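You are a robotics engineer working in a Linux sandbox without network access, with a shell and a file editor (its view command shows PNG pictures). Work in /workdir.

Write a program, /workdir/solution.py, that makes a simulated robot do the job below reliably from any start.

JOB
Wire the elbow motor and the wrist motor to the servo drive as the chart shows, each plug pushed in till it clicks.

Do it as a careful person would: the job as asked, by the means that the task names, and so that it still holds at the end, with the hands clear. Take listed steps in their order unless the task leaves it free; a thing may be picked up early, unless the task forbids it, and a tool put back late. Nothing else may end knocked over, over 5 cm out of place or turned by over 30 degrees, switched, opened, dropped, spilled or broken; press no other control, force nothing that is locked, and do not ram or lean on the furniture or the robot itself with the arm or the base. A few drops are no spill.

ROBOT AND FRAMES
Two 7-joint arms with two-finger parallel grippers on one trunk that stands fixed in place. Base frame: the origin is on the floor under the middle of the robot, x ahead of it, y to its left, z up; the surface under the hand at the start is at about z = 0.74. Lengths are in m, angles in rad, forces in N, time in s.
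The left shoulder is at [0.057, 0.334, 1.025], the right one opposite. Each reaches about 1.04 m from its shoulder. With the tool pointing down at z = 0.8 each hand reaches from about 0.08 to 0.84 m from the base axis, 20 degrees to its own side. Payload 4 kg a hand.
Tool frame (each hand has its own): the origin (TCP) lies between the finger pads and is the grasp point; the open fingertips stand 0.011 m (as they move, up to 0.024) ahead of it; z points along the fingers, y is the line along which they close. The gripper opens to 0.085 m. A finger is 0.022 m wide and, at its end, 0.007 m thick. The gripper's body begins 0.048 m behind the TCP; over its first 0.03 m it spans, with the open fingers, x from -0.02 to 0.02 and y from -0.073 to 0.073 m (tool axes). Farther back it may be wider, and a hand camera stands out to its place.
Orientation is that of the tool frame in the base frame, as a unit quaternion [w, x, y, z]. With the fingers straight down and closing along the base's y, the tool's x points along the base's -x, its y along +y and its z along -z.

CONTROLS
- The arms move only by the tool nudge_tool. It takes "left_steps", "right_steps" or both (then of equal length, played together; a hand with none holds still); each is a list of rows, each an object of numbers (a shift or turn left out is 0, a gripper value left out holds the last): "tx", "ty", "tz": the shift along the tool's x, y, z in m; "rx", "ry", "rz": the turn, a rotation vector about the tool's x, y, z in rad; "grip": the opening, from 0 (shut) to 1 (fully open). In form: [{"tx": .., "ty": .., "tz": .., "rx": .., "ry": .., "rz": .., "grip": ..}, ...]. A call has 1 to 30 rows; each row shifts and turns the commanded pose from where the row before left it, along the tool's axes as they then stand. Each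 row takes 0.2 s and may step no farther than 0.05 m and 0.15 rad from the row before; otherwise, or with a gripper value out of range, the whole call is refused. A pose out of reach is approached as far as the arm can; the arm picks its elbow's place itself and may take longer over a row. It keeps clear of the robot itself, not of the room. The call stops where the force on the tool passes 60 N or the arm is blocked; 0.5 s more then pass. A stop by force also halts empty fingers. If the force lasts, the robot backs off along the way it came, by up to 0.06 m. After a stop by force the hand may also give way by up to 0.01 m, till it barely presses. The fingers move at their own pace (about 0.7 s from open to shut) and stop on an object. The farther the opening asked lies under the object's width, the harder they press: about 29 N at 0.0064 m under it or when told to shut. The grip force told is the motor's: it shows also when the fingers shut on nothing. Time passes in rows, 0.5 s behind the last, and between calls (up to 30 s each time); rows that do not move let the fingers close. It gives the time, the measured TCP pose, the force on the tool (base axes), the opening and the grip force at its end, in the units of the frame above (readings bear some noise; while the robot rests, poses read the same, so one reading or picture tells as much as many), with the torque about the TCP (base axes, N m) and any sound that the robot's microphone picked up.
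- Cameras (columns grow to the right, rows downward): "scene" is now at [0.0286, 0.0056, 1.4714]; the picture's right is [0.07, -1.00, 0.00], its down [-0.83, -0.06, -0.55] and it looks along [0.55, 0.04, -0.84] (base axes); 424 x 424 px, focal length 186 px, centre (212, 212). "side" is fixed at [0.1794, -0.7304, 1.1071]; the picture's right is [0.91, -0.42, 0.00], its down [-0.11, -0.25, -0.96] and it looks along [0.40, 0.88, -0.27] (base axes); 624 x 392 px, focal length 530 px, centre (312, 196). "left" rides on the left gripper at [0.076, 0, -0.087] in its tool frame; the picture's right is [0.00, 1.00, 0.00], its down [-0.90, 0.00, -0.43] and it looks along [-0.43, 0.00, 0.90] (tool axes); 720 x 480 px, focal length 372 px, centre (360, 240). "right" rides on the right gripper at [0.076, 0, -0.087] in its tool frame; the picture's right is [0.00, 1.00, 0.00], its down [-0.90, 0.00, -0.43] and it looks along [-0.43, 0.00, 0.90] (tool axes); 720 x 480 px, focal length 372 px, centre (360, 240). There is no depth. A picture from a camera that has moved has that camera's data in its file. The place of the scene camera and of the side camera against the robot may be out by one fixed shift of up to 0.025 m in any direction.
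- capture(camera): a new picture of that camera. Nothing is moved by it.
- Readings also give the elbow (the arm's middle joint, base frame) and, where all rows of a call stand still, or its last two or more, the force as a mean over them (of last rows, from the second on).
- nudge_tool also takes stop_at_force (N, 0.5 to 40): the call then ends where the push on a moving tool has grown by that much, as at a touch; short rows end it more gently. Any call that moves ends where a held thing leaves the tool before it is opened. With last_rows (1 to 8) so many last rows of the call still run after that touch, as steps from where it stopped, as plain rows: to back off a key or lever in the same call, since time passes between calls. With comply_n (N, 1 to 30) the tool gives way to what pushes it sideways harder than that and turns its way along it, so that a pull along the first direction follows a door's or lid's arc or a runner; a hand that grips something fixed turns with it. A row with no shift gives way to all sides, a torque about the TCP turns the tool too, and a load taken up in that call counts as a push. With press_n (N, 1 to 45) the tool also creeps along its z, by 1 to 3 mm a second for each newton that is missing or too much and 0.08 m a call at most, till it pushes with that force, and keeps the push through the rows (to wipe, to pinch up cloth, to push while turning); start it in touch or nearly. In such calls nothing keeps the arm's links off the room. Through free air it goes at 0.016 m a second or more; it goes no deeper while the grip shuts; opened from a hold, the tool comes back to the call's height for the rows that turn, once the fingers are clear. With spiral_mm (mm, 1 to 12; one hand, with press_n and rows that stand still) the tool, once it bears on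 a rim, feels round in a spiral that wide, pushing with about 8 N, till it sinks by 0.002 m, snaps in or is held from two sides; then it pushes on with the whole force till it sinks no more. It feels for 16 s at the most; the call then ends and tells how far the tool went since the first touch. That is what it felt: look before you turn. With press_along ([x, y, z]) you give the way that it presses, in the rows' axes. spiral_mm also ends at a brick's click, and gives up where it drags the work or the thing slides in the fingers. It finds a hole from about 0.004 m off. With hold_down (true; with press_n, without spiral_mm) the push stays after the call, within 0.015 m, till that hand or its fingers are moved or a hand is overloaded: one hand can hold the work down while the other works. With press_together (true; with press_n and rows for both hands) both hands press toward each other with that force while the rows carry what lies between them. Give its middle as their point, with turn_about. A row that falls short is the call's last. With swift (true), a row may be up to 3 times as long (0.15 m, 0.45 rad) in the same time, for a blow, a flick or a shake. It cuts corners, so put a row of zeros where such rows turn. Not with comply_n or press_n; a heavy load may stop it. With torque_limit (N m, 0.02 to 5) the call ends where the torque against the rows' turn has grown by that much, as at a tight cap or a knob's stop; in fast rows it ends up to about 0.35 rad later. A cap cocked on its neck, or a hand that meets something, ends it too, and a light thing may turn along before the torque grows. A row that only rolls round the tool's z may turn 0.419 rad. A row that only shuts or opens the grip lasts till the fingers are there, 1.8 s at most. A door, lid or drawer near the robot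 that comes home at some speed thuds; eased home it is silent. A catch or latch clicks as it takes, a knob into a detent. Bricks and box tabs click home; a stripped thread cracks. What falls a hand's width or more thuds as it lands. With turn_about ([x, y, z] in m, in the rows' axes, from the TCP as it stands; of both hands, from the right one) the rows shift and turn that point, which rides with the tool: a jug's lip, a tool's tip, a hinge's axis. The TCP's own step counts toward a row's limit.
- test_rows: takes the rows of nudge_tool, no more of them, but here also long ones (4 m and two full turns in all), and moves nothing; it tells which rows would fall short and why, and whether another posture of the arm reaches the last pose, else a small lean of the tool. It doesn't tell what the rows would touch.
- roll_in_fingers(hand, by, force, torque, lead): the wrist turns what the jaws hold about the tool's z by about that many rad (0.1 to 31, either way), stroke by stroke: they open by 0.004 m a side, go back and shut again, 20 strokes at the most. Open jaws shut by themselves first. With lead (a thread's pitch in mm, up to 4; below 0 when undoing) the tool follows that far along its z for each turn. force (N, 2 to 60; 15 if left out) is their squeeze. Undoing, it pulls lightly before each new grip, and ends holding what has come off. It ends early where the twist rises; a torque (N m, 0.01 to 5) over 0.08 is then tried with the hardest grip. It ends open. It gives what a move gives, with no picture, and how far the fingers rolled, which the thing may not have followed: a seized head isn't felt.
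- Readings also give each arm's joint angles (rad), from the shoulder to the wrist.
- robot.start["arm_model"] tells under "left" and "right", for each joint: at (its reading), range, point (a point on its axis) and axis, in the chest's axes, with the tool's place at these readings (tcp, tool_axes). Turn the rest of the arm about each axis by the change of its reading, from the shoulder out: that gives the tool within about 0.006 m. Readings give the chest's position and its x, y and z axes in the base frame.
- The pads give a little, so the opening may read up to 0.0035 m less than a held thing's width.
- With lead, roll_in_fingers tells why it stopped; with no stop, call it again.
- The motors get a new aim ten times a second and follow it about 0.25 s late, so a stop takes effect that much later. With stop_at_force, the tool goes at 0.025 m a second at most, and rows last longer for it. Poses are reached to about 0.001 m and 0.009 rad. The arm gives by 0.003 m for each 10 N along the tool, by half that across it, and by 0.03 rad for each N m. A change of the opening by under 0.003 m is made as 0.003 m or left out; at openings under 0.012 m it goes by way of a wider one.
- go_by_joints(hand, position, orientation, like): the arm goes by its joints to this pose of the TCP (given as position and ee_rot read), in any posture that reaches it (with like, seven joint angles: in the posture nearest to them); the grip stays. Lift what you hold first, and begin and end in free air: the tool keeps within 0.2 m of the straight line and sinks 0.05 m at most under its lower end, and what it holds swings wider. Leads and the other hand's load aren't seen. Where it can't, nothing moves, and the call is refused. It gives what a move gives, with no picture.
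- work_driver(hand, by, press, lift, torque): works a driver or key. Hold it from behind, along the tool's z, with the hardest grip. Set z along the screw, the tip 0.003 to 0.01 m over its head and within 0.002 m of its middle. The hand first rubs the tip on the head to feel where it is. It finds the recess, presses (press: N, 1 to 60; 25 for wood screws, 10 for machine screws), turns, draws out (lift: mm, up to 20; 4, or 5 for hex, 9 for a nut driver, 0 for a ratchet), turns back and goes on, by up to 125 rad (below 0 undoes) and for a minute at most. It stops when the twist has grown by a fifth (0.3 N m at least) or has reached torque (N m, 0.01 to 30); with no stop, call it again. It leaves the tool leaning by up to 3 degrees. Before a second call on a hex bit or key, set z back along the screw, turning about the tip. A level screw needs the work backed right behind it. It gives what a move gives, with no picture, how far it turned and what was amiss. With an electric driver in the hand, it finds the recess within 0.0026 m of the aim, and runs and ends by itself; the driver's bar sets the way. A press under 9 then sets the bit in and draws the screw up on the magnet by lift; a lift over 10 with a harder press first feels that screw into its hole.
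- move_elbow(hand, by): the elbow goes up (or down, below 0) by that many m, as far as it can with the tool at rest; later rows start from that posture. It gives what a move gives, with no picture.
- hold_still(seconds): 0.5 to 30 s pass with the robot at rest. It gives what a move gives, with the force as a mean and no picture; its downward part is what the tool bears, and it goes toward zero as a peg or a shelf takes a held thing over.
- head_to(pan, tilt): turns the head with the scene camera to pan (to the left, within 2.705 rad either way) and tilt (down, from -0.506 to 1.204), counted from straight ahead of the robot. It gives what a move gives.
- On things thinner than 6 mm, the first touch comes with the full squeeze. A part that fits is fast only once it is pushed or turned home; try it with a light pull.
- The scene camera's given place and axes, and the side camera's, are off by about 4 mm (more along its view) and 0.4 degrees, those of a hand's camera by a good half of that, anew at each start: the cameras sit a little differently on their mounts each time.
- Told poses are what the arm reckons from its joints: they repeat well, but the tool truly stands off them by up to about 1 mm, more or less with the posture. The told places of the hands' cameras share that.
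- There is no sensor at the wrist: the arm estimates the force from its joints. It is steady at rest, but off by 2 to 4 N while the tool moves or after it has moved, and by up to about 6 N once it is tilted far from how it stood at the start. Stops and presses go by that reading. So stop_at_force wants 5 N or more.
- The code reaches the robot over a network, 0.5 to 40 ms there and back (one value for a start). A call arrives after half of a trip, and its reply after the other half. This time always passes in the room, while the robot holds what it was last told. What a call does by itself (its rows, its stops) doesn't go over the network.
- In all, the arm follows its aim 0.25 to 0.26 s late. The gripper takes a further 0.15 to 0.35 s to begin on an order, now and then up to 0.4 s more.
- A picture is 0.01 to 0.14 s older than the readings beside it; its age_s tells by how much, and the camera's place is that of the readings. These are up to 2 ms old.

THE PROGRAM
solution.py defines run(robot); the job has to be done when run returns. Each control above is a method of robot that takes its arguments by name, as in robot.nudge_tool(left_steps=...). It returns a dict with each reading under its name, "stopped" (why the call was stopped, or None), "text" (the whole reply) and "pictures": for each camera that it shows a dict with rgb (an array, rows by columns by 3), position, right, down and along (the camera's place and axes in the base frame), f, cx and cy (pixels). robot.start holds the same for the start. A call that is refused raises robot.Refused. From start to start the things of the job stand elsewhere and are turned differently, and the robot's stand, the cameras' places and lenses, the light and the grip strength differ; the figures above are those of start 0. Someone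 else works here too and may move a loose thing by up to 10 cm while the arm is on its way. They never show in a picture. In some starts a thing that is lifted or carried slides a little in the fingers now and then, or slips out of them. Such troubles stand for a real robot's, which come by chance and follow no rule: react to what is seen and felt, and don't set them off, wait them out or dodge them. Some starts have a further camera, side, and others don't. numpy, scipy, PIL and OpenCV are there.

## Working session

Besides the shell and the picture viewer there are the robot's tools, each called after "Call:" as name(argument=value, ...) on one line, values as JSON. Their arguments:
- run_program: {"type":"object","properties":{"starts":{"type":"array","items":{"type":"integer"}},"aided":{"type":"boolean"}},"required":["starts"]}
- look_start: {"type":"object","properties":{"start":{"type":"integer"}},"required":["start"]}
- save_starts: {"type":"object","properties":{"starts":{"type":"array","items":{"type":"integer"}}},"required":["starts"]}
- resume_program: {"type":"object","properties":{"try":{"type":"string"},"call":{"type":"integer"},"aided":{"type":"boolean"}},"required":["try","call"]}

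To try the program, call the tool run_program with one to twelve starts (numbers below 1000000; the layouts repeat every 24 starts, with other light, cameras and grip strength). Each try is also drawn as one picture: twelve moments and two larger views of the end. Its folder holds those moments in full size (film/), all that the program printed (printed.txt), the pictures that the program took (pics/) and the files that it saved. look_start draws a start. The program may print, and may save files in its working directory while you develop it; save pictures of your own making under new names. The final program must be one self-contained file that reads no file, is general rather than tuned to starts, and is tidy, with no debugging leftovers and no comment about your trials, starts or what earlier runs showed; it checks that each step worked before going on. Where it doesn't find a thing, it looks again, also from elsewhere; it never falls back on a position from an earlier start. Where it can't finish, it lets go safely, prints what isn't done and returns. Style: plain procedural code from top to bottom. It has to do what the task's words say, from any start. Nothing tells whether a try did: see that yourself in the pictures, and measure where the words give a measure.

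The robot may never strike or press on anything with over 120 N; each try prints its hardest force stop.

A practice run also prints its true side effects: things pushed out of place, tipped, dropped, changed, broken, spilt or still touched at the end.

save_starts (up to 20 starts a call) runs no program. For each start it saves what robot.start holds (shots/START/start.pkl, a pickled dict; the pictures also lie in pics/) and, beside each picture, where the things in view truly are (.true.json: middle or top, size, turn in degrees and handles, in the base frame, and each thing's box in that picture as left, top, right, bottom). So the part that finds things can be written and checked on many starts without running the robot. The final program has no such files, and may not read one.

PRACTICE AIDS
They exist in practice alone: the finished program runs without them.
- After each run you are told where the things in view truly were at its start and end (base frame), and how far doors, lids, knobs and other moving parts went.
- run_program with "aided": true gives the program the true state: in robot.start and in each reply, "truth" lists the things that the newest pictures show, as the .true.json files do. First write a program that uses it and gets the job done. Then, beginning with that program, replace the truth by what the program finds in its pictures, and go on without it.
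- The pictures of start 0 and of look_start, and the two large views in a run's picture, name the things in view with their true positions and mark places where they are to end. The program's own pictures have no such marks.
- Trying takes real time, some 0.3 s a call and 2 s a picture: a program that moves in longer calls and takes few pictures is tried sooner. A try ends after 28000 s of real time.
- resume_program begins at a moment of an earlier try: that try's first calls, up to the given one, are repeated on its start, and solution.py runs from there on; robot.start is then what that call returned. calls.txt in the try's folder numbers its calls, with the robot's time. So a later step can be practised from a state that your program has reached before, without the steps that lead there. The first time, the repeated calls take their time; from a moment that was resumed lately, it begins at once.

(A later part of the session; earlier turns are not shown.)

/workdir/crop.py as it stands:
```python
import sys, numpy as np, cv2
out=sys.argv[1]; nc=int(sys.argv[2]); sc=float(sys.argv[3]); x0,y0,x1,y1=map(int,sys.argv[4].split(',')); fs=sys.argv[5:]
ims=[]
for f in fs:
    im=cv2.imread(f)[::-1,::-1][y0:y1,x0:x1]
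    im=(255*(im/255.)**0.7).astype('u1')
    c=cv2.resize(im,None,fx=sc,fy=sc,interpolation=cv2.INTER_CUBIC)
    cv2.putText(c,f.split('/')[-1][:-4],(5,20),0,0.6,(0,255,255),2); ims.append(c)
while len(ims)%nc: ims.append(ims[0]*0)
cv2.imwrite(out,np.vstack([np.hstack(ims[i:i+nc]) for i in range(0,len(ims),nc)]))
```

```bash
cd /workdir; ls runs/008_start9; cut -c1-330 runs/008_start9/printed.txt | head -150
```

```text
calls.txt
film
film.png
log.pkl
pics
printed.txt
s006.jpg
s023.jpg
s038.jpg
s043.jpg
s066.jpg
s089.jpg
s118.jpg
s148.jpg
s178.jpg
s183.jpg
s213.jpg
s242.jpg
s247.jpg
s277.jpg
s282.jpg
solution.py
  ring [0.5744 0.111  0.791 ] [-0.3  1.   1. ] share 0.71
  ring [0.5744 0.111  0.791 ] [-0.6 -1.   1. ] share 0.70
ROW [ 0.5747 -0.119   0.791   0.0011] {'left': [0.3, 1.8, -3.0], 'right': [0.1, -0.8, -0.5]}
SURVEY #6 real 12s 0o>1 [-142, -190, 10] -19 | 1o>0 [-90, -44, 10] -19 | 2o>3 [-126, 225, 13] -9 | 3o>2 [-103, 380, 8] -9 | 4g>6 [-74, 22, 8] 12 | 5g>7 [-165, -258, 7] 18 | 6g>4 [-105, 175, 10] 12 | 7g>5 [-119, -406, 7] 18
MOVES [(1.37, 2, 2), (1.68, 3, 0), (2.05, 1, 3), (2.05, 4, 4), (2.36, 0, 6), (2.36, 6, 1), (2.87, 5, 5), (3.18, 7, 7)]
  again left (array([ 0.4492,  0.1054,  0.7503, -0.1458, -0.0026]), array([ 0.0007, -0.    , -0.0032,  0.0172, -0.0427]), 'err [-0.4 -0.5  1.3] yaw -0 tilt 90')
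   #10 t9.9 l1 [0.4493, 0.1053, 0.8273] F [-0.7, -0.6, 0.8] w 0.0348 el 1.36   
   #11 t12.9 l4 [0.4496, 0.1052, 0.7654] F [-1.2, -0.9, 1.1] w 0.0348 el 1.33 {'stop_at_force': 10}  
   #12 t14.0 l1 [0.4496, 0.1053, 0.7655] F [-1.1, -0.8, 1.0] w 0.0187 el 1.33   
   #13 t17.5 l15 [0.5274, -0.044, 0.8063] F [-0.1, -1.4, -0.4] w 0.0187 el 1.28   
  held [ 1.2  0.  -2. ] [1.4 1.3] share 0.80 nose [ 0.5638 -0.0431  0.79  ] err [ 0.8  0.2 -0.7] yaw 1 tilt 90
  ring [ 0.5746 -0.0453  0.7906] [-0.  -1.3 -0.4] share 0.84
   #15 t18.7 l1 [0.5307, -0.046, 0.8088] F [-0.2, -0.9, 0.5] w 0.0187 el 1.27   
  held [ 0.4  0.1 -0.3] [0.2 0. ] share 0.78 nose [ 0.5671 -0.0459  0.7914] err [ 1.1  0.  -1.6] yaw 1 tilt 89
  ring [ 0.5747 -0.0461  0.7905] [ 0.1 -0.8 -0.1] share 0.72
   #17 t19.8 l1 [0.5362, -0.0451, 0.8072] F [0.4, -1.5, -0.2] w 0.0187 el 1.27   
   #18 t26.0 l5 [0.5545, -0.0454, 0.8075] F [-1.9, 0.4, 0.3] w 0.0187 el 1.22 {'press_n': 30, 'spiral_mm': 4} stopped in row 5 (left hand): it sank and bears again, or is held from two sides; the commanded pose is now the measured one {'the left tool went since the first touch': [0.0109, -0.0007, 0.0006], 'heard': 'snap'}
   #19 t27.4 l1 [0.5544, -0.0453, 0.8075] F [-0.7, 0.7, 0.2] w 0.0331 el 1.22   
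   #20 t28.7 l4 [0.5548, -0.0452, 0.9003] F [1.4, -0.9, -0.7] w 0.0331 el 1.25   
WIRE 2 True
SURVEY #23 real 64s 0o>3 S2 | 1o>2 [-141, -191, 9] -19 | 2o>1 [-88, -45, 9] -20 | 3o>0 [-107, 308, 11] 51 | 4g>6 [-72, 22, 8] 11 | 5g>7 [-164, -259, 8] 17 | 6g>4 [-103, 174, 9] 11 | 7g>5 [-118, -407, 7] 17
MOVES [(0.16, 3, 0), (2.05, 2, 3), (2.26, 4, 4), (2.36, 1, 6), (2.36, 6, 1), (3.11, 5, 5), (3.42, 7, 7)]
  again left (array([ 0.4677,  0.1898,  0.7502,  0.8673, -0.0495]), array([ 0.0005,  0.0009, -0.0014, -0.0156, -0.0226]), 'err [0.9 0.8 0.9] yaw -0 tilt 90')
   #27 t38.1 l1 [0.4673, 0.19, 0.826] F [0.0, 0.3, 0.6] w 0.0348 el 1.38   
   #28 t41.0 l4 [0.4677, 0.19, 0.7653] F [-1.3, -1.6, -0.1] w 0.0348 el 1.35 {'stop_at_force': 10}  
   #29 t42.3 l1 [0.4677, 0.19, 0.7653] F [-1.3, -1.6, 0.0] w 0.0175 el 1.35   
   #30 t47.2 l21 [0.5275, 0.111, 0.8069] F [-0.6, -1.3, 0.2] w 0.0175 el 1.32   
  held [-0.3 -0.2 -2. ] [0.6 0.7] share 0.64 nose [0.5626 0.1111 0.7903] err [ 0.6 -0.2 -0.1] yaw 1 tilt 90
  ring [0.5748 0.1097 0.7907] [ 0.4 -1.4 -0.3] share 0.81
   #32 t48.4 l1 [0.5373, 0.1099, 0.8073] F [-1.1, -0.7, -0.4] w 0.0175 el 1.32   
   #33 t52.1 l5 [0.5533, 0.1099, 0.8082] F [-3.5, -0.1, 0.9] w 0.0175 el 1.3 {'press_n': 30, 'spiral_mm': 4} stopped in row 5 (left hand): it sank and bears again, or is held from two sides; the commanded pose is now the measured one {'the left tool went since the first touch': [0.009, 0.0001, 0.0008], 'heard': 'snap'}
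   #34 t53.3 l1 [0.5539, 0.1102, 0.8076] F [0.3, -1.1, -0.8] w 0.0319 el 1.3   
   #35 t54.7 l4 [0.5541, 0.1097, 0.9004] F [-0.7, -0.6, 0.4] w 0.0319 el 1.33   
WIRE 0 True
SURVEY #38 real 110s 0o>1 S0 | 1o>0 S2 | 2o>3 [-141, -191, 10] -19 | 3o>2 [-88, -45, 10] -20 | 4g>7 [-164, -259, 8] 18 | 5g>6 [-72, 22, 8] 12 | 6g>5 [-103, 174, 10] 12 | 7g>4 [-118, -407, 7] 17
MOVES [(2.05, 3, 3), (2.22, 5, 4), (2.36, 2, 6), (2.36, 6, 1), (3.06, 4, 5), (3.37, 7, 7)]
   #39 test right hand would fall short: row 3 (row 3: the arm would meet the other arm; short by 0.042 m and 0.052 rad; another posture of the arm reaches the last pose)
   #40 test left hand would fall short: row 1, 2, 3 (row 1: the arm would meet the other arm; short by 0.04 m and 0.035 rad; another posture of the arm reaches the last pose)
WIRE 3 False
SURVEY #43 real 120s 0o>1 S0 | 1o>0 S2 | 2o>3 [-141, -191, 10] -20 | 3o>2 [-88, -45, 9] -20 | 4g>6 [-72, 22, 8] 11 | 5g>7 [-164, -259, 9] 18 | 6g>4 [-103, 174, 9] 11 | 7g>5 [-118, -407, 7] 18
MOVES [(2.24, 4, 4), (2.36, 2, 6), (2.36, 6, 1), (3.06, 5, 5), (3.37, 7, 7), (3.55, 3, 3)]
  again right (array([ 0.5029, -0.0982,  0.7485,  0.1999, -0.0199]), array([ 0.0002, -0.0008, -0.0008,  0.005 , -0.0379]), 'err [0.3 0.1 0.3] yaw 0 tilt 90')
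   #47 t68.5 r1 [0.5037, -0.0979, 0.8254] F [-0.7, 0.0, -0.3] w 0.0247 el 1.31   
   #48 t71.4 r3 [0.5027, -0.0982, 0.766] F [-0.2, 1.2, -0.6] w 0.0247 el 1.28 {'stop_at_force': 10}  
   #49 t72.7 r1 [0.5025, -0.0977, 0.7662] F [0.2, -0.2, -1.1] w 0.0161 el 1.28   
   #50 t75.3 r10 [0.5264, -0.1434, 0.8084] F [0.2, -1.0, -0.5] w 0.0161 el 1.3   
  held [ 4.   0.9 -5.3] [1.  5.1] share 0.64 nose [ 0.5661 -0.1425  0.7885] err [ 4.2 -1.  -4.1] yaw -0 tilt 90
  ring [ 0.5752 -0.1466  0.7902] [ 0.5 -2.6 -0.8] share 0.77
   #52 t76.8 r2 [0.5298, -0.1462, 0.8139] F [-0.1, -0.8, -1.0] w 0.0161 el 1.28   
  held [ 0.3  0.3 -0.6] [0.  0.8] share 0.65 nose [ 0.5678 -0.1456  0.7904] err [ 4.8 -0.7 -5. ] yaw 0 tilt 85
  ring [ 0.5748 -0.1458  0.7899] [-0.4  0.7 -0.2] share 0.77
   #54 t78.0 r1 [0.5357, -0.1466, 0.8142] F [-1.1, -0.5, -0.4] w 0.0161 el 1.28   
   #55 t85.4 r5 [0.5517, -0.1463, 0.8127] F [-3.0, -0.9, -0.6] w 0.0161 el 1.24 {'press_n': 30, 'spiral_mm': 4} stopped in row 5 (right hand): it sank and bears again, or is held from two sides; the commanded pose is now the measured one {'the right tool went since the first touch': [0.007, 0.0, 0.0007]}
   #56 t86.3 r2 [0.5259, -0.1444, 0.8161] F [0.4, -0.3, -0.4] w 0.0161 el 1.28   
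  held [-4.9 -0.   4.6] [ 0.9 -0.6] share 0.74 nose [ 0.5586 -0.1433  0.7963] err [ 0.6 -0.8 -1.4] yaw 2 tilt 88
  ring [ 0.5755 -0.1458  0.7908] [ 0.8 -1.8 -0.2] share 0.91
   #58 t87.5 r1 [0.5344, -0.1465, 0.8091] F [-1.0, 0.3, -0.8] w 0.0161 el 1.28   
  held [-0.1 -0.1  0.5] [-0.1 -0.8] share 0.74 nose [ 0.5671 -0.1462  0.7897] err [ 1.1 -1.1 -0.9] yaw 2 tilt 89
  ring [ 0.5749 -0.1463  0.79  ] [-0.6 -0.6 -0.8] share 0.73
   #60 t88.7 r1 [0.54, -0.1471, 0.8094] F [-0.2, 0.1, -1.7] w 0.0161 el 1.28   
   #61 t92.6 r5 [0.5562, -0.1454, 0.8092] F [-1.5, -1.2, -1.2] w 0.0156 el 1.25 {'press_n': 30, 'spiral_mm': 4} stopped in row 5 (right hand): it sank and bears again, or is held from two sides; the commanded pose is now the measured one {'the right tool went since the first touch': [0.0098, -0.0001, 0.0006], 'heard': 'snap'}
   #62 t93.8 r1 [0.5566, -0.1455, 0.809] F [-0.1, -0.3, -2.3] w 0.0293 el 1.25   
   #63 t95.1 r4 [0.5564, -0.1458, 0.9009] F [-1.0, -0.6, -1.6] w 0.0293 el 1.29   
WIRE 4 True
SURVEY #66 real 193s 0o>1 S0 | 1o>0 S2 | 2o>3 [-142, -191, 10] -19 | 3o>2 [-89, -45, 11] -21 | 4g>6 S4 | 5g>7 [-164, -259, 9] 18 | 6g>4 [-103, 171, 10] 33 | 7g>5 [-118, -408, 7] 17
MOVES [(1.0, 6, 1), (1.36, 2, 6), (2.98, 5, 5), (3.29, 7, 7), (14.55, 3, 3)]
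  again left (array([ 0.4733,  0.0535,  0.7495,  0.5617, -0.0437]), array([ 0.0014,  0.0013, -0.0018, -0.0205, -0.0227]), 'err [ 0.8 -0.1  1.2] yaw 0 tilt 90')
   #70 t103.6 l1 [0.4739, 0.0531, 0.8262] F [-0.5, -0.4, -0.4] w 0.0319 el 1.31   
   #71 t106.5 l4 [0.473, 0.054, 0.7665] F [0.2, -0.5, 1.9] w 0.0319 el 1.28 {'stop_at_force': 10}  
   #72 t107.8 l1 [0.473, 0.0541, 0.7666] F [0.2, -0.4, 2.0] w 0.0149 el 1.28   
   #73 t111.6 l16 [0.5275, 0.0607, 0.8074] F [-1.1, -1.7, 0.3] w 0.0149 el 1.26   
  held [ 0.3  0.5 -2.6] [-0.1  0.5] share 0.67 nose [0.5632 0.0604 0.788 ] err [ 1.2 -0.6 -1.2] yaw -0 tilt 90
  ring [0.5753 0.0595 0.7903] [ 0.8 -1.5 -0.7] share 0.86
   #75 t112.8 l1 [0.531, 0.0599, 0.8098] F [-0.6, -1.5, -0.7] w 0.0149 el 1.25   
  held [-0.5 -0.3 -0.4] [0.2 0.2] share 0.64 nose [0.5661 0.0595 0.7898] err [ 1.1 -0.6 -1.3] yaw 0 tilt 89
  ring [0.5749 0.0593 0.7899] [-0.4 -0.1 -0.4] share 0.64
   #77 t114.0 l1 [0.538, 0.0604, 0.8102] F [0.6, -0.9, 0.0] w 0.0149 el 1.25   
   #78 t117.5 l5 [0.5501, 0.0595, 0.8107] F [-3.0, 1.1, -0.1] w 0.0149 el 1.23 {'press_n': 30, 'spiral_mm': 4} stopped in row 5 (left hand): it sank and bears again, or is held from two sides; the commanded pose is now the measured one {'the left tool went since the first touch': [0.0055, -0.0005, 0.0011]}
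   #79 t118.3 l1 [0.5286, 0.0617, 0.8115] F [0.3, -1.2, 0.9] w 0.0149 el 1.26   
  held [-0.2 -0.   0. ] [-0.3  1.3] share 0.58 nose [0.5635 0.061  0.7922] err [ 0.5  0.1 -0.4] yaw -0 tilt 90
  ring [0.5745 0.0591 0.7902] [-0.  -1.9 -0.8] share 0.70
   #81 t119.5 l1 [0.531, 0.0586, 0.8099] F [1.3, -1.4, 0.8] w 0.0149 el 1.25   
  held [0.1 0.1 0.1] [ 0.4 -0.3] share 0.61 nose [0.5655 0.0583 0.7897] err [ 0.5 -0.8 -1.1] yaw -1 tilt 89
  ring [0.5752 0.0594 0.7897] [ 0.7  0.3 -0.6] share 0.70
   #83 t120.7 l1 [0.5389, 0.0605, 0.8096] F [0.2, -1.4, -0.1] w 0.0149 el 1.25   
   #84 t124.7 l5 [0.555, 0.0599, 0.8097] F [-1.5, -0.7, -1.1] w 0.0149 el 1.23 {'press_n': 30, 'spiral_mm': 4} stopped in row 5 (left hand): it sank and bears again, or is held from two sides; the commanded pose is now the measured one {'the left tool went since the first touch': [0.0097, -0.0002, 0.0001], 'heard': 'snap'}
   #85 t125.8 l1 [0.5555, 0.0597, 0.8099] F [-0.7, -0.4, 0.4] w 0.0288 el 1.22   
   #86 t127.1 l4 [0.555, 0.0606, 0.8999] F [-0.6, -0.3, 0.6] w 0.0283 el 1.26   
WIRE 1 True
SURVEY #89 real 262s 0o>1 S0 | 1o>0 S2 | 2o>3 [-141, -191, 9] -19 | 3o>2 [-88, -45, 10] -19 | 4g>5 S1 | 5g>4 S4 | 6g>7 [-164, -259, 8] 18 | 7g>6 [-118, -407, 7] 17
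MOVES [(1.36, 2, 6), (3.11, 6, 5), (3.42, 7, 7), (14.55, 3, 3)]
  again right (array([ 0.4336, -0.3115,  0.7499, -0.344 ,  0.0037]), array([-0.0002, -0.0013, -0.0006, -0.0157, -0.0157]), 'err [-0.3 -0.7  0.9] yaw 0 tilt 90')
   #93 t136.7 r1 [0.4329, -0.3118, 0.8252] F [-0.6, -0.1, -0.8] w 0.0348 el 1.32   
   #94 t139.6 r3 [0.4335, -0.3117, 0.7666] F [-0.1, 0.3, -0.1] w 0.0348 el 1.29 {'stop_at_force': 10}  
   #95 t141.3 r1 [0.4343, -0.3113, 0.7669] F [-0.8, -0.9, -0.4] w 0.0187 el 1.29   
   #96 t144.2 r12 [0.5276, -0.2986, 0.8079] F [-0.5, 1.6, -1.2] w 0.0187 el 1.29   
  held [ 1.4  0.7 -1.3] [0.9 1.1] share 0.68 nose [ 0.564  -0.2977  0.7903] err [ 1.  -0.1 -1.3] yaw 1 tilt 90
  ring [ 0.5752 -0.3011  0.7905] [ 0.3 -2.1 -0.6] share 0.81
   #98 t145.5 r1 [0.5309, -0.3017, 0.809] F [-1.1, 0.1, -2.5] w 0.0187 el 1.28   
  held [-0.5  0.4  0.1] [0.8 0.9] share 0.68 nose [ 0.5665 -0.3005  0.7914] err [ 0.5 -0.9 -0.1] yaw 1 tilt 89
  ring [ 0.5749 -0.3013  0.7902] [-0.3 -0.1 -0.3] share 0.77
   #100 t146.6 r1 [0.5378, -0.3017, 0.8078] F [-0.8, -1.3, -1.9] w 0.0187 el 1.28   
   #101 t150.4 r5 [0.5495, -0.3003, 0.8096] F [-0.9, 0.2, -2.3] w 0.0187 el 1.26 {'press_n': 30, 'spiral_mm': 4} stopped in row 5 (right hand): it sank and bears again, or is held from two sides; the commanded pose is now the measured one {'the right tool went since the first touch': [0.0058, 0.0004, 0.0008]}
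   #102 t151.1 r1 [0.5287, -0.2993, 0.8096] F [-1.1, 0.0, -1.4] w 0.0187 el 1.28   
  held [-0.3 -0.1 -0.4] [-0.2  0.9] share 0.69 nose [ 0.5636 -0.2989  0.7916] err [ 0.6 -0.7 -0.8] yaw 2 tilt 89
  ring [ 0.5742 -0.3009  0.7904] [-0.6 -1.9 -0.6] share 0.80
   #104 t152.3 r1 [0.531, -0.3015, 0.8089] F [-1.2, 1.1, -1.4] w 0.0187 el 1.28   
  held [ 0.2 -0.1  0.3] [0.3 0.4] share 0.71 nose [ 0.566  -0.3008  0.7908] err [ 1.   0.  -0.3] yaw 1 tilt 89
  ring [ 0.575  -0.3011  0.7903] [ 0.8 -0.2 -0.1] share 0.78
   #106 t153.5 r1 [0.538, -0.302, 0.8076] F [-0.5, 1.0, -1.2] w 0.0187 el 1.27   
   #107 t161.6 r5 [0.5508, -0.3002, 0.8098] F [-2.5, 0.7, -1.7] w 0.0187 el 1.25 {'press_n': 30, 'spiral_mm': 4} stopped in row 5 (right hand): it sank and bears again, or is held from two sides; the commanded pose is now the measured one {'the right tool went since the first touch': [0.0058, 0.0001, 0.0013]}
   #108 t162.3 r1 [0.5285, -0.2992, 0.8089] F [0.1, -0.8, -1.5] w 0.0187 el 1.28   
  held [-0.7  0.   0.2] [-0.   1.3] share 0.69 nose [ 0.5626 -0.2987  0.7916] err [ 0.6 -0.7 -1. ] yaw 1 tilt 90
  ring [ 0.5741 -0.3012  0.7901] [-0.8 -2.2 -0.9] share 0.81
   #110 t163.5 r1 [0.5325, -0.3018, 0.8078] F [-0.6, -0.2, -1.3] w 0.0187 el 1.27   
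  held [-0.2 -0.  -0. ] [ 0.1 -0.3] share 0.75 nose [ 0.5659 -0.3013  0.7895] err [ 0.9 -0.3 -0.3] yaw 1 tilt 89
  ring [ 0.5742 -0.3013  0.7893] [ 0.1 -0.1 -0.8] share 0.78
   #112 t164.7 r1 [0.5378, -0.3022, 0.808] F [-0.7, 0.0, -1.5] w 0.0187 el 1.27   
   #113 t168.4 r5 [0.5545, -0.3007, 0.8083] F [-1.6, -1.3, -1.8] w 0.0187 el 1.26 {'press_n': 30, 'spiral_mm': 4} stopped in row 5 (right hand): it sank and bears again, or is held from two sides; the commanded pose is now the measured one {'the right tool went since the first touch': [0.0091, -0.0002, 0.0003], 'heard': 'snap'}
   #114 t169.5 r1 [0.5545, -0.3007, 0.8083] F [-1.2, -0.9, -1.2] w 0.0331 el 1.26   
   #115 t170.8 r4 [0.5545, -0.3007, 0.9003] F [0.2, 0.6, -1.1] w 0.0331 el 1.3   
WIRE 6 True
SURVEY #118 real 347s 0o>1 S0 | 1o>0 S2 | 2o>3 S6 | 3o>2 [-87, -43, 10] -2 | 4g>5 S1 | 5g>4 S4 | 6g>7 [-164, -259, 8] 18 | 7g>6 [-118, -407, 7] 18
MOVES [(2.15, 6, 5), (2.46, 7, 7), (13.13, 3, 3)]
  again right (array([ 0.4107, -0.3799,  0.7484,  0.301 , -0.0198]), array([-0.0004, -0.002 , -0.0006, -0.0103, -0.0395]), 'err [-0.1 -1.   0.3] yaw 0 tilt 90')
   #122 t181.7 r1 [0.4106, -0.3806, 0.826] F [-1.1, 1.0, 0.0] w 0.0319 el 1.37   
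   #123 t184.6 r4 [0.4109, -0.3795, 0.7657] F [-0.5, 1.0, -0.3] w 0.0319 el 1.34 {'stop_at_force': 10}  
   #124 t185.9 r1 [0.411, -0.3792, 0.766] F [-1.1, -0.5, -0.7] w 0.0161 el 1.34   
   #125 t189.9 r17 [0.5277, -0.1926, 0.8082] F [-0.8, 0.0, -1.4] w 0.0161 el 1.29   
  held [ 1.1  0.8 -2.2] [1.6 0.9] share 0.69 nose [ 0.5638 -0.1914  0.7889] err [ 1.8 -0.3 -1.6] yaw 1 tilt 90
  ring [ 0.5753 -0.1961  0.7905] [ 0.5 -2.1 -0.5] share 0.70
   #127 t191.3 r1 [0.5316, -0.1968, 0.8107] F [0.1, 0.1, -0.6] w 0.0161 el 1.29   
  held [ 0.1  0.2 -0.1] [0.2 0.1] share 0.69 nose [ 0.5676 -0.1962  0.7908] err [ 1.6 -0.3 -2.2] yaw 1 tilt 89
  ring [ 0.5751 -0.1954  0.7899] [-0.2  0.7 -0.5] share 0.62
   #129 t192.6 r1 [0.5371, -0.1959, 0.81] F [-1.3, -0.8, -1.2] w 0.0161 el 1.28   
   #130 t195.8 r5 [0.5493, -0.1952, 0.8101] F [-0.7, 0.4, -1.6] w 0.0161 el 1.27 {'press_n': 30, 'spiral_mm': 4} stopped in row 5 (right hand): it sank and bears again, or is held from two sides; the commanded pose is now the measured one {'the right tool went since the first touch': [0.0052, 0.0004, 0.0009]}
   #131 t196.5 r1 [0.5276, -0.1943, 0.8113] F [0.1, 0.7, -1.2] w 0.0161 el 1.29   
  held [-0.  -0.   0.1] [-0.2 -0.7] share 0.73 nose [ 0.5635 -0.1941  0.791 ] err [ 1.5 -0.9 -1.6] yaw 1 tilt 88
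  ring [ 0.5745 -0.1962  0.7903] [-0.3 -2.2 -0.7] share 0.77
   #133 t197.6 r1 [0.5299, -0.1965, 0.8097] F [-0.2, 0.2, -1.5] w 0.0161 el 1.29   
  held [-0.4  0.2  0.1] [0.5 0.2] share 0.72 nose [ 0.5657 -0.1955  0.7901] err [ 1.7 -0.8 -1. ] yaw 1 tilt 89
  ring [ 0.5752 -0.1961  0.7902] [ 0.7  0.1 -0.1] share 0.73
   #135 t198.8 r1 [0.5373, -0.1969, 0.8096] F [-1.3, 0.2, -2.1] w 0.0161 el 1.29   
   #136 t202.2 r5 [0.5495, -0.1955, 0.8099] F [-1.7, 0.7, -1.9] w 0.0161 el 1.27 {'press_n': 30, 'spiral_mm': 4} stopped in row 5 (right hand): it sank and bears again, or is held from two sides; the commanded pose is now the measured one {'the right tool went since the first touch': [0.0057, 0.0001, 0.0009]}
   #137 t203.0 r1 [0.528, -0.1947, 0.8108] F [-0.4, -0.1, -1.1] w 0.0161 el 1.29   
  held [ 0.1 -0.3  0.2] [-0.3  0.5] share 0.69 nose [ 0.5639 -0.1945  0.7916] err [ 1.9 -0.3 -1.6] yaw 2 tilt 89
  ring [ 0.5747 -0.1963  0.7904] [-0.1 -2.3 -0.6] share 0.75
   #139 t204.2 r1 [0.5301, -0.1965, 0.8089] F [-0.8, 0.9, -1.0] w 0.0161 el 1.29   
  held [ 0.4  0.2 -0.1] [ 0.2 -0. ] share 0.75 nose [ 0.5661 -0.1956  0.7893] err [ 2.1 -0.8 -1.7] yaw 1 tilt 89
  ring [ 0.5752 -0.1958  0.7901] [ 0.5  0.4 -0.4] share 0.72
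```

View /workdir/runs/008_start9/film.png

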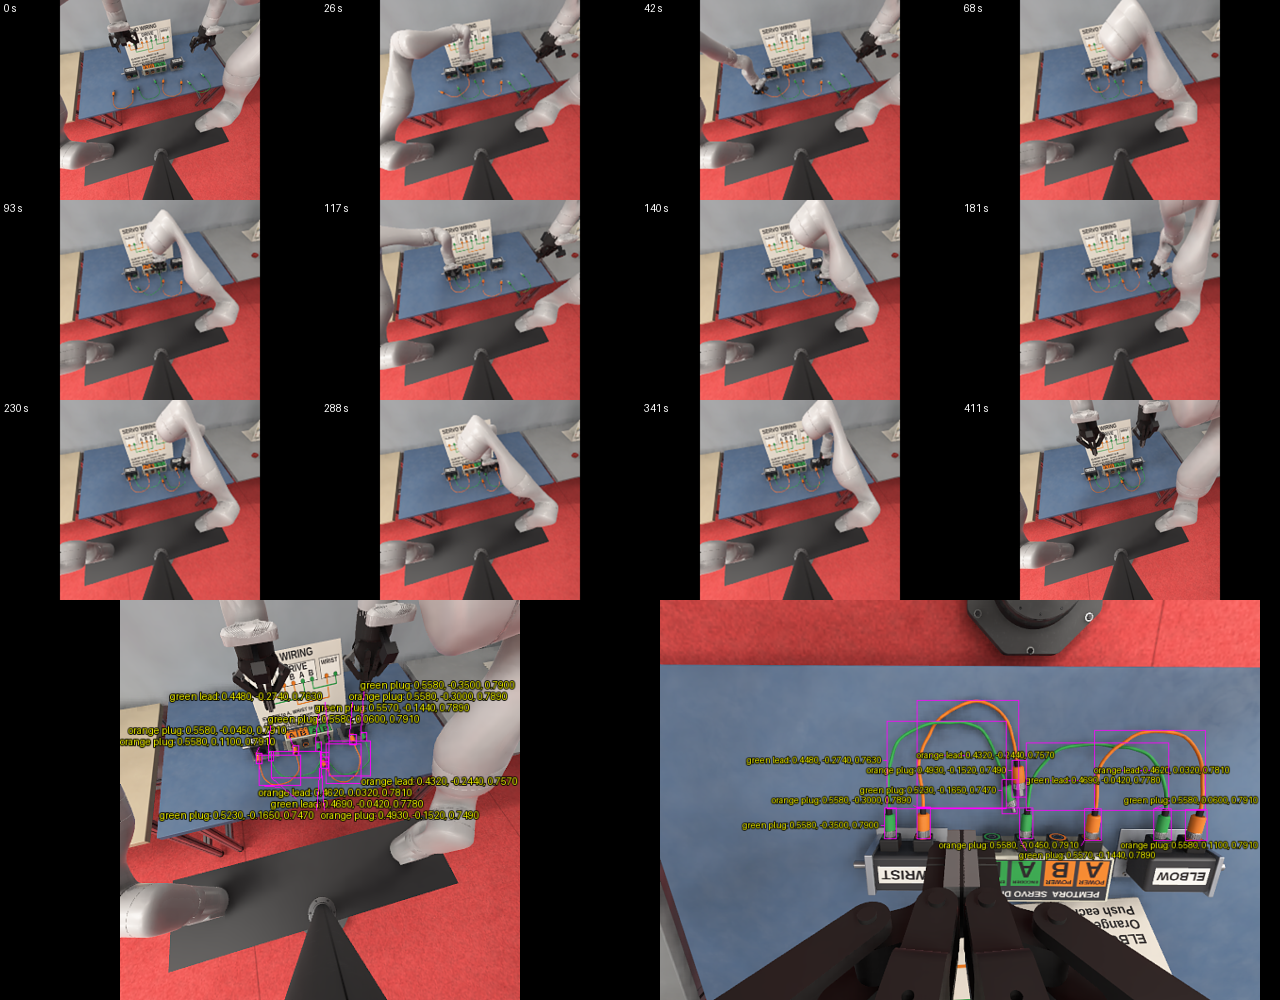

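```bash
cd /workdir && cut -c1-250 runs/008_start9/printed.txt | sed -n '150,330p' | grep -v ring | cut -c1-200; ls runs/008_start9/pics | head -20; python3 crop.py v/a.png 6 2 290,30,430,270 runs/008_start9/pics/{014_left,051_right,053_right,057_right,074_left,126_right}.png
```

```text
   #141 t205.4 r1 [0.5381, -0.1969, 0.8105] F [-0.1, -0.2, -1.2] w 0.0161 el 1.29   
   #142 t208.8 r5 [0.549, -0.1952, 0.8102] F [-0.2, -1.1, -2.0] w 0.0161 el 1.27 {'press_n': 30, 'spiral_mm': 4} stopped in row 5 (right hand): it sank and bears again, or is held from two sides; the 
   #143 t209.6 r1 [0.5277, -0.1944, 0.8106] F [-0.2, 0.8, -1.2] w 0.0161 el 1.29   
   #144 t210.9 r1 [0.5276, -0.1945, 0.8101] F [-0.6, 0.5, -0.4] w 0.0305 el 1.29   
   #145 t212.2 r4 [0.5274, -0.1951, 0.9014] F [-0.5, 0.6, -1.2] w 0.0305 el 1.33   
WIRE 5 False
SURVEY #148 real 436s 0o>1 S0 | 1o>0 S2 | 2o>3 S6 | 3o>2 [-87, -45, 10] -1 | 4g>5 S1 | 5g>4 S4 | 6g>7 [-48, -76, 9] -2 | 7g>6 [-122, -297, 10] -47
MOVES [(2.46, 7, 7), (13.5, 3, 3), (14.87, 6, 5)]
  again right (array([ 0.4534, -0.4186,  0.7479, -0.8209, -0.0043]), array([ 0.0008, -0.0024, -0.0027, -0.0009, -0.0041]), 'err [ 0.8 -0.4 -0.1] yaw -0 tilt 90')
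   #152 t221.6 r1 [0.4546, -0.419, 0.8256] F [0.1, -0.7, -0.7] w 0.0319 el 1.27   
   #153 t224.5 r3 [0.453, -0.4182, 0.7666] F [-1.4, 0.7, -0.6] w 0.0319 el 1.24 {'stop_at_force': 10}  
   #154 t225.6 r1 [0.4531, -0.4181, 0.7666] F [-1.3, 0.8, -0.5] w 0.0161 el 1.24   
   #155 t230.3 r20 [0.5264, -0.3495, 0.8086] F [0.6, -0.3, -1.1] w 0.0161 el 1.27   
  held [ 2.7  0.6 -2.3] [0.6 3.2] share 0.65 nose [ 0.5651 -0.3486  0.7897] err [ 2.2 -0.9 -1.9] yaw 1 tilt 90
   #157 t231.6 r1 [0.5306, -0.3508, 0.8116] F [-0.8, -0.1, -0.3] w 0.0156 el 1.26   
  held [-0.7  0.   0.5] [ 0.6 -0.6] share 0.65 nose [ 0.5675 -0.3499  0.7906] err [ 1.5 -0.2 -2. ] yaw 2 tilt 87
   #159 t232.8 r1 [0.5353, -0.3515, 0.8104] F [-0.6, -1.2, -0.4] w 0.0156 el 1.26   
   #160 t241.6 r5 [0.5484, -0.351, 0.812] F [-1.6, 1.1, -0.6] w 0.0156 el 1.25 {'press_n': 30, 'spiral_mm': 4} stopped in row 5 (right hand): it sank and bears again, or is held from two sides; the co
   #161 t242.4 r1 [0.5263, -0.3492, 0.8113] F [0.5, -0.3, -1.2] w 0.0156 el 1.27   
  held [ 0.1  0.6 -0.4] [0.  1.3] share 0.66 nose [ 0.5637 -0.3481  0.7912] err [ 2.7 -0.1 -2.5] yaw 1 tilt 88
   #163 t243.6 r1 [0.529, -0.3534, 0.8109] F [-0.7, 0.7, -0.9] w 0.0156 el 1.27   
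  held [-0.3 -0.4  0. ] [ 0.3 -0.5] share 0.64 nose [ 0.5656 -0.3526  0.7896] err [ 1.6 -0.8 -2.1] yaw 1 tilt 87
   #165 t244.8 r1 [0.5371, -0.3515, 0.8111] F [-0.9, -0.8, -1.2] w 0.0156 el 1.26   
   #166 t248.9 r5 [0.5494, -0.3505, 0.8119] F [-2.2, -0.9, -2.5] w 0.0156 el 1.24 {'press_n': 30, 'spiral_mm': 4} stopped in row 5 (right hand): it sank and bears again, or is held from two sides; the
   #167 t249.7 r1 [0.5271, -0.3486, 0.8123] F [0.4, 0.8, -0.5] w 0.0156 el 1.27   
  held [-1.9  0.1  1.9] [ 0.2 -0.3] share 0.71 nose [ 0.5619 -0.3476  0.793 ] err [ 0.9 -0.7 -0.8] yaw 2 tilt 89
   #169 t250.9 r1 [0.5315, -0.3526, 0.8086] F [-0.8, 1.9, -1.0] w 0.0156 el 1.27   
  held [ 0.5 -0.2 -0.8] [ 0.2 -0.4] share 0.69 nose [ 0.5669 -0.3518  0.7884] err [ 0.9 -1.  -1.4] yaw 2 tilt 89
   #171 t252.1 r1 [0.5371, -0.352, 0.8108] F [-0.8, 0.0, -2.3] w 0.0156 el 1.27   
   #172 t256.0 r5 [0.5517, -0.3503, 0.8103] F [-2.7, 0.1, -1.7] w 0.0151 el 1.24 {'press_n': 30, 'spiral_mm': 4} stopped in row 5 (right hand): it sank and bears again, or is held from two sides; the 
   #173 t256.8 r1 [0.5278, -0.3492, 0.8113] F [-0.8, 0.2, 0.0] w 0.0151 el 1.27   
   #174 t257.7 r1 [0.5279, -0.3492, 0.8106] F [-0.6, 0.1, -0.6] w 0.0295 el 1.27   
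   #175 t259.0 r4 [0.5276, -0.3497, 0.901] F [-0.6, 0.5, -1.1] w 0.0295 el 1.32   
WIRE 7 False
SURVEY #178 real 537s 0o>1 S0 | 1o>0 S2 | 2o>3 S6 | 3o>2 [-86, -43, 9] -1 | 4g>5 S1 | 5g>4 S4 | 6g>7 [-49, -231, 7] 1 | 7g>6 [-47, -76, 8] -0
MOVES [(14.13, 3, 3), (14.79, 7, 5), (15.34, 6, 7)]
   #179 test right hand would fall short: row 3, 4 (row 3: the arm would meet the other arm; short by 0.029 m and 0.0 rad; another posture of the arm reaches the last pose)
   #180 test left hand would fall short: row 1, 2, 3 (row 1: the arm would meet the other arm; short by 0.04 m and 0.017 rad; another posture of the arm reaches the last pose)
WIRE 3 False
SURVEY #183 real 547s 0o>1 S0 | 1o>0 S2 | 2o>3 S6 | 3o>2 [-86, -43, 8] -1 | 4g>5 S1 | 5g>4 S4 | 6g>7 [-47, -76, 7] 1 | 7g>6 [-50, -231, 7] -1
MOVES [(14.85, 6, 5), (15.31, 7, 7), (16.0, 3, 3)]
  again right (array([ 0.5281, -0.1962,  0.7481, -0.0016, -0.0162]), array([ 0.0001, -0.0014, -0.0004, -0.0118, -0.0546]), 'err [ 0.6 -0.2 -0. ] yaw -0 tilt 90')
   #187 t273.4 r1 [0.5284, -0.1968, 0.8265] F [-0.5, 0.0, -1.2] w 0.0247 el 1.27   
   #188 t276.3 r4 [0.5276, -0.1957, 0.7653] F [-1.3, -0.2, -0.2] w 0.0247 el 1.24 {'stop_at_force': 10}  
   #189 t277.7 r1 [0.5276, -0.1955, 0.7655] F [-0.5, -0.3, -1.1] w 0.0156 el 1.24   
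   #190 t279.8 r8 [0.5273, -0.1938, 0.8083] F [0.1, 0.6, -0.8] w 0.0156 el 1.26   
  held [ 3.5  1.3 -4.7] [0.5 4.4] share 0.66 nose [ 0.5667 -0.1929  0.789 ] err [ 4.7 -0.1 -4.3] yaw 1 tilt 90
   #192 t281.2 r2 [0.5288, -0.1961, 0.8128] F [-0.8, 0.4, -2.3] w 0.0156 el 1.26   
  held [ 1.1 -0.4 -1.1] [0.2 3. ] share 0.66 nose [ 0.5676 -0.1958  0.7912] err [ 4.7 -0.9 -5.3] yaw 0 tilt 86
   #194 t282.4 r1 [0.5356, -0.1967, 0.8135] F [-2.7, 0.7, -1.5] w 0.0156 el 1.25   
   #195 t285.7 r5 [0.5491, -0.1958, 0.8127] F [-2.3, -0.5, -3.8] w 0.0156 el 1.23 {'press_n': 30, 'spiral_mm': 4} stopped in row 5 (right hand): it sank and bears again, or is held from two sides; the
   #196 t286.6 r1 [0.5259, -0.1945, 0.815] F [-0.1, -1.3, -1.6] w 0.0156 el 1.25   
  held [-2.7  0.6  3.7] [ 1.4 -3.6] share 0.65 nose [ 0.5606 -0.1929  0.7929] err [ 2.7 -0.6 -2.3] yaw 0 tilt 84
   #198 t287.9 r2 [0.5306, -0.1967, 0.8098] F [-0.7, 1.0, -1.3] w 0.0156 el 1.25   
  held [-0.3 -0.3  0.2] [-0.1 -1.1] share 0.61 nose [ 0.5664 -0.1964  0.7894] err [ 2.4 -0.4 -2.1] yaw 1 tilt 87
   #200 t289.2 r1 [0.5375, -0.1961, 0.8098] F [-1.1, 0.1, -1.7] w 0.0156 el 1.26   
   #201 t292.6 r5 [0.5505, -0.1956, 0.8095] F [-4.9, -1.0, -1.1] w 0.0151 el 1.24 {'press_n': 30, 'spiral_mm': 4} stopped in row 5 (right hand): it sank and bears again, or is held from two sides; the
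   #202 t293.3 r1 [0.5278, -0.1947, 0.811] F [-0.7, -1.0, -0.2] w 0.0151 el 1.26   
  held [0.2 0.3 0. ] [0.1 0.2] share 0.62 nose [ 0.5641 -0.1941  0.7915] err [ 2.1 -0.1 -2.7] yaw 1 tilt 88
   #204 t294.5 r1 [0.5305, -0.1962, 0.8099] F [0.6, 0.7, -1.6] w 0.0151 el 1.26   
  held [ 0.8 -0.4 -1.3] [0.1 1.5] share 0.61 nose [ 0.5676 -0.196   0.7899] err [ 3.6 -1.  -3.9] yaw 1 tilt 88
   #206 t295.8 r1 [0.5372, -0.197, 0.8122] F [-1.4, -0.1, -2.3] w 0.0151 el 1.25   
   #207 t300.9 r5 [0.5495, -0.1948, 0.8111] F [-1.5, 0.5, -1.2] w 0.0149 el 1.23 {'press_n': 30, 'spiral_mm': 4} stopped in row 5 (right hand): it sank and bears again, or is held from two sides; the 
   #208 t301.7 r1 [0.5273, -0.1937, 0.8126] F [-0.9, -0.1, -0.7] w 0.0149 el 1.26   
   #209 t302.8 r1 [0.527, -0.1944, 0.8122] F [-0.1, 0.6, -0.4] w 0.0295 el 1.26   
   #210 t304.3 r4 [0.5275, -0.1941, 0.9005] F [0.0, -1.0, -1.2] w 0.0295 el 1.3   
WIRE 5 False
SURVEY #213 real 642s 0o>1 S0 | 1o>0 S2 | 2o>3 S6 | 3o>2 [-86, -43, 9] -1 | 4g>5 S1 | 5g>4 S4 | 6g>7 [-45, -74, 8] -1 | 7g>6 [-49, -231, 7] -3
MOVES [(15.25, 7, 7), (16.0, 3, 3), (16.6, 6, 5)]
  again right (array([ 0.5256, -0.351 ,  0.7478, -0.0605, -0.0096]), array([ 0.0001, -0.0012, -0.0003, -0.001 , -0.01  ]), 'err [ 0.1 -0.4 -0.3] yaw -0 tilt 90')
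   #217 t314.9 r1 [0.525, -0.3516, 0.8256] F [-0.2, -0.6, -2.2] w 0.0247 el 1.3   
   #218 t317.8 r3 [0.5251, -0.3513, 0.7661] F [-2.5, -0.2, 2.1] w 0.0247 el 1.27 {'stop_at_force': 10}  
   #219 t319.1 r1 [0.5262, -0.3504, 0.7664] F [-0.9, 0.4, 1.2] w 0.0161 el 1.27   
   #220 t321.6 r9 [0.5278, -0.349, 0.8085] F [-1.3, -0.4, -1.1] w 0.0161 el 1.29   
  held [ 1.4  1.2 -2.1] [0.5 1.3] share 0.66 nose [ 0.5641 -0.3481  0.7888] err [ 2.1 -0.4 -1.9] yaw 2 tilt 90
   #222 t322.8 r1 [0.5305, -0.3509, 0.8112] F [-0.1, -1.1, 0.3] w 0.0161 el 1.29   
  held [-0.4 -0.4  0.8] [ 0.8 -0.6] share 0.68 nose [ 0.566  -0.3503  0.7911] err [ 1.  -0.7 -1.6] yaw 2 tilt 88
   #224 t324.0 r1 [0.5384, -0.3515, 0.8097] F [-1.0, 0.2, -0.3] w 0.0161 el 1.28   
   #225 t327.2 r5 [0.5496, -0.3505, 0.8103] F [-2.0, -1.1, -2.1] w 0.0156 el 1.27 {'press_n': 30, 'spiral_mm': 4} stopped in row 5 (right hand): it sank and bears again, or is held from two sides; the
   #226 t328.0 r1 [0.5273, -0.3493, 0.8113] F [-0.2, -0.3, -0.6] w 0.0156 el 1.29   
  held [-0.2  0.2  0. ] [0.4 0. ] share 0.71 nose [ 0.5628 -0.3487  0.7916] err [ 0.8 -0.9 -1.4] yaw 1 tilt 89
   #228 t329.1 r1 [0.5316, -0.3517, 0.8095] F [-1.1, -0.2, -1.7] w 0.0156 el 1.29   
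  held [ 0.   0.2 -0.5] [ 0. -0.] share 0.73 nose [ 0.5671 -0.3512  0.7893] err [ 1.1 -0.2 -1.7] yaw 2 tilt 89
   #230 t330.3 r1 [0.5366, -0.3516, 0.8107] F [-1.2, -0.5, -1.0] w 0.0156 el 1.29   
   #231 t333.7 r5 [0.5492, -0.3505, 0.8106] F [-2.1, -0.5, -1.3] w 0.0156 el 1.27 {'press_n': 30, 'spiral_mm': 4} stopped in row 5 (right hand): it sank and bears again, or is held from two sides; the
   #232 t334.4 r1 [0.5282, -0.3496, 0.8112] F [-1.5, 0.4, -2.2] w 0.0156 el 1.29   
  held [-0.5 -0.1  0.6] [ 0.3 -1. ] share 0.67 nose [ 0.5633 -0.349   0.791 ] err [ 1.3 -1.1 -1.5] yaw 1 tilt 88
   #234 t335.6 r1 [0.5293, -0.3508, 0.8097] F [0.6, -0.6, -2.4] w 0.0156 el 1.29   
  held [0.  0.  0.5] [ 0.1 -0.4] share 0.67 nose [ 0.5647 -0.3503  0.7903] err [ 0.7 -0.4 -0.4] yaw 2 tilt 89
   #236 t336.8 r1 [0.5379, -0.3517, 0.8087] F [-0.4, 0.8, -1.9] w 0.0156 el 1.29   
   #237 t341.0 r5 [0.5544, -0.3506, 0.8095] F [-2.7, 0.2, -0.9] w 0.0156 el 1.27 {'press_n': 30, 'spiral_mm': 4} stopped in row 5 (right hand): it sank and bears again, or is held from two sides; the 
   #238 t342.1 r1 [0.5551, -0.3507, 0.809] F [-1.2, -0.3, -0.7] w 0.03 el 1.27   
   #239 t343.4 r4 [0.5548, -0.3513, 0.9007] F [0.9, -0.4, -0.8] w 0.03 el 1.31   
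WIRE 7 True
SURVEY #242 real 725s 0o>1 S0 | 1o>0 S2 | 2o>3 S6 | 3o>2 [-86, -44, 10] -1 | 4g>5 S1 | 5g>4 S4 | 6g>7 S7 | 7g>6 [-45, -72, 9] 1
MOVES [(15.0, 3, 3), (15.66, 7, 5)]
   #243 test right hand would fall short: row 3, 4 (row 3: the arm would meet the other arm; short by 0.052 m and 0.0 rad; another posture of the arm reaches the last pose)
   #244 test left hand would fall short: row 1, 2, 3 (row 1: the arm would meet the other arm; short by 0.04 m and 0.017 rad; another posture of the arm reaches the last pose)
WIRE 3 False
SURVEY #247 real 734s 0o>1 S0 | 1o>0 S2 | 2o>3 S6 | 3o>2 [-86, -43, 8] -1 | 4g>5 S1 | 5g>4 S4 | 6g>7 S7 | 7g>6 [-44, -72, 7] 1
MOVES [(15.75, 7, 5), (16.5, 3, 3)]
  again right (array([ 0.5304, -0.1921,  0.7475,  0.0197, -0.014 ]), array([-0.0001, -0.0014, -0.    , -0.0024, -0.0355]), 'err [ 0.9 -1.   0.4] yaw 0 tilt 90')
   #251 t356.2 r1 [0.5311, -0.1926, 0.8257] F [-1.0, -1.6, -0.2] w 0.0247 el 1.29   
   #252 t359.1 r3 [0.5293, -0.1929, 0.7687] F [-2.9, -1.8, 5.1] w 0.0247 el 1.26 {'stop_at_force': 10}  
   #253 t360.3 r1 [0.5297, -0.192, 0.7664] F [-1.1, 0.4, -0.5] w 0.0149 el 1.26   
   #254 t362.6 r9 [0.5272, -0.1948, 0.8088] F [-1.8, -0.2, -0.2] w 0.0149 el 1.28   
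  held [ 5.6  0.8 -6.7] [1.  7.7] share 0.66 nose [ 0.5686 -0.1935  0.7885] err [ 5.9  0.  -5.4] yaw -0 tilt 90
   #256 t364.2 r3 [0.5285, -0.1961, 0.8168] F [0.2, -0.6, -2.3] w 0.0149 el 1.27   
  held [ 1.7 -0.4 -2.4] [0.3 2.4] share 0.64 nose [ 0.5685 -0.1958  0.7903] err [ 6.6 -0.9 -8. ] yaw -3 tilt 82
   #258 t365.3 r1 [0.5342, -0.1967, 0.8171] F [-0.6, -0.3, -0.9] w 0.0149 el 1.26   
   #259 t369.7 r5 [0.55, -0.1952, 0.8176] F [-0.8, -1.2, -1.4] w 0.0149 el 1.22 {'press_n': 30, 'spiral_mm': 4} stopped in row 5 (right hand): it sank and bears again, or is held from two sides; the c
   #260 t370.5 r1 [0.5246, -0.1944, 0.8197] F [-0.1, 0.4, -0.8] w 0.0149 el 1.26   
  held [-1.   0.3  1.5] [0.4 0.6] share 0.65 nose [ 0.5623 -0.1937  0.7933] err [ 5.3 -0.8 -7. ] yaw -3 tilt 80
   #262 t371.6 r1 [0.5288, -0.1969, 0.8169] F [0.5, -0.9, -0.9] w 0.0149 el 1.26   
  held [ 0.7 -0.2 -1.3] [-0.1  1.2] share 0.64 nose [ 0.5671 -0.1967  0.7896] err [ 6.1 -0.6 -8. ] yaw -3 tilt 80
   #264 t372.8 r1 [0.5353, -0.1963, 0.818] F [-0.9, -0.5, -0.8] w 0.0149 el 1.25   
   #265 t390.5 r5 [0.548, -0.1946, 0.8186] F [-11.4, -1.6, -0.3] w 0.0149 el 1.24 {'press_n': 30, 'spiral_mm': 4}  {'the right tool went since the first touch': [0.0023, 0.001, 0.0029]}
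   #266 t391.3 r1 [0.5311, -0.1944, 0.8208] F [0.5, -0.9, -2.1] w 0.0149 el 1.26   
  held [-0.2  0.  -0.9] [-0.2 -5.5] share 0.61 nose [ 0.569  -0.1941  0.7885] err [ 6.1 -1.  -8.7] yaw -5 tilt 76
   #268 t392.7 r2 [0.5258, -0.1961, 0.8188] F [-0.4, 0.4, -0.4] w 0.0149 el 1.28   
  held [ 1.1  0.  -1.3] [0.  1.9] share 0.60 nose [ 0.5678 -0.1955  0.7901] err [ 7.8 -0.5 -8.8] yaw -3 tilt 81
   #270 t393.8 r1 [0.5332, -0.1964, 0.8202] F [-0.6, 0.1, -1.5] w 0.0149 el 1.27   
   #271 t402.2 r5 [0.5503, -0.1952, 0.8194] F [-1.7, -1.3, -1.7] w 0.0149 el 1.23 {'press_n': 30, 'spiral_mm': 4} stopped in row 5 (right hand): it sank and bears again, or is held from two sides; the
   #272 t403.1 r2 [0.5222, -0.1943, 0.8209] F [-0.4, -1.2, -1.2] w 0.0149 el 1.28   
   #273 t404.5 r1 [0.5223, -0.1945, 0.8204] F [-0.5, -0.1, -1.0] w 0.0283 el 1.28   
   #274 t405.8 r4 [0.522, -0.1946, 0.9006] F [-1.0, -0.4, -1.1] w 0.0283 el 1.32   
WIRE 5 False
SURVEY #277 real 831s 0o>1 S0 | 1o>0 S2 | 2o>3 S6 | 3o>2 [-89, -35, 13] 10 | 4g>5 S1 | 5g>4 S4 | 6g>7 S7 | 7g>6 [-59, -49, 11] 21
MOVES [(16.12, 3, 3), (17.16, 7, 5)]
   #278 test right hand would fall short: row 4 (row 4: the arm would meet the other arm; short by 0.04 m and 0.087 rad; another posture of the arm reaches the last pose)
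   #279 test left hand would fall short: row 1, 2, 3 (row 1: the arm would meet the other arm; short by 0.03 m and 0.017 rad; another posture of the arm reaches the last pose)
WIRE 3 False
SURVEY #282 real 837s 0o>1 S0 | 1o>0 S2 | 2o>3 S6 | 3o>2 [-88, -34, 10] 10 | 4g>5 S1 | 5g>4 S4 | 6g>7 S7 | 7g>6 [-58, -48, 8] 20
Not plugged in: drive POWER B
Not plugged in: drive ENCODER B
real 837.5046679973602
000_left.json
000_left.png
000_right.json
000_right.png
000_scene.json
000_scene.png
000_side.json
000_side.png
002_left.json
002_left.png
003_right.json
003_right.png
005_left.json
005_left.png
006_right.json
006_right.png
010_left.json
010_left.png
016_left.json
016_left.png[ WARN:0@0.006] global loadsave.cpp:275 findDecoder imread_('runs/008_start9/pics/014_left.png'): can't open/read file: check file path/integrity
Traceback (most recent call last):
  File "/workdir/crop.py", line 5, in <module>
    im=cv2.imread(f)[::-1,::-1][y0:y1,x0:x1]
       ~~~~~~~~~~~~~^^^^^^^^^^^
TypeError: 'NoneType' object is not subscriptable
```

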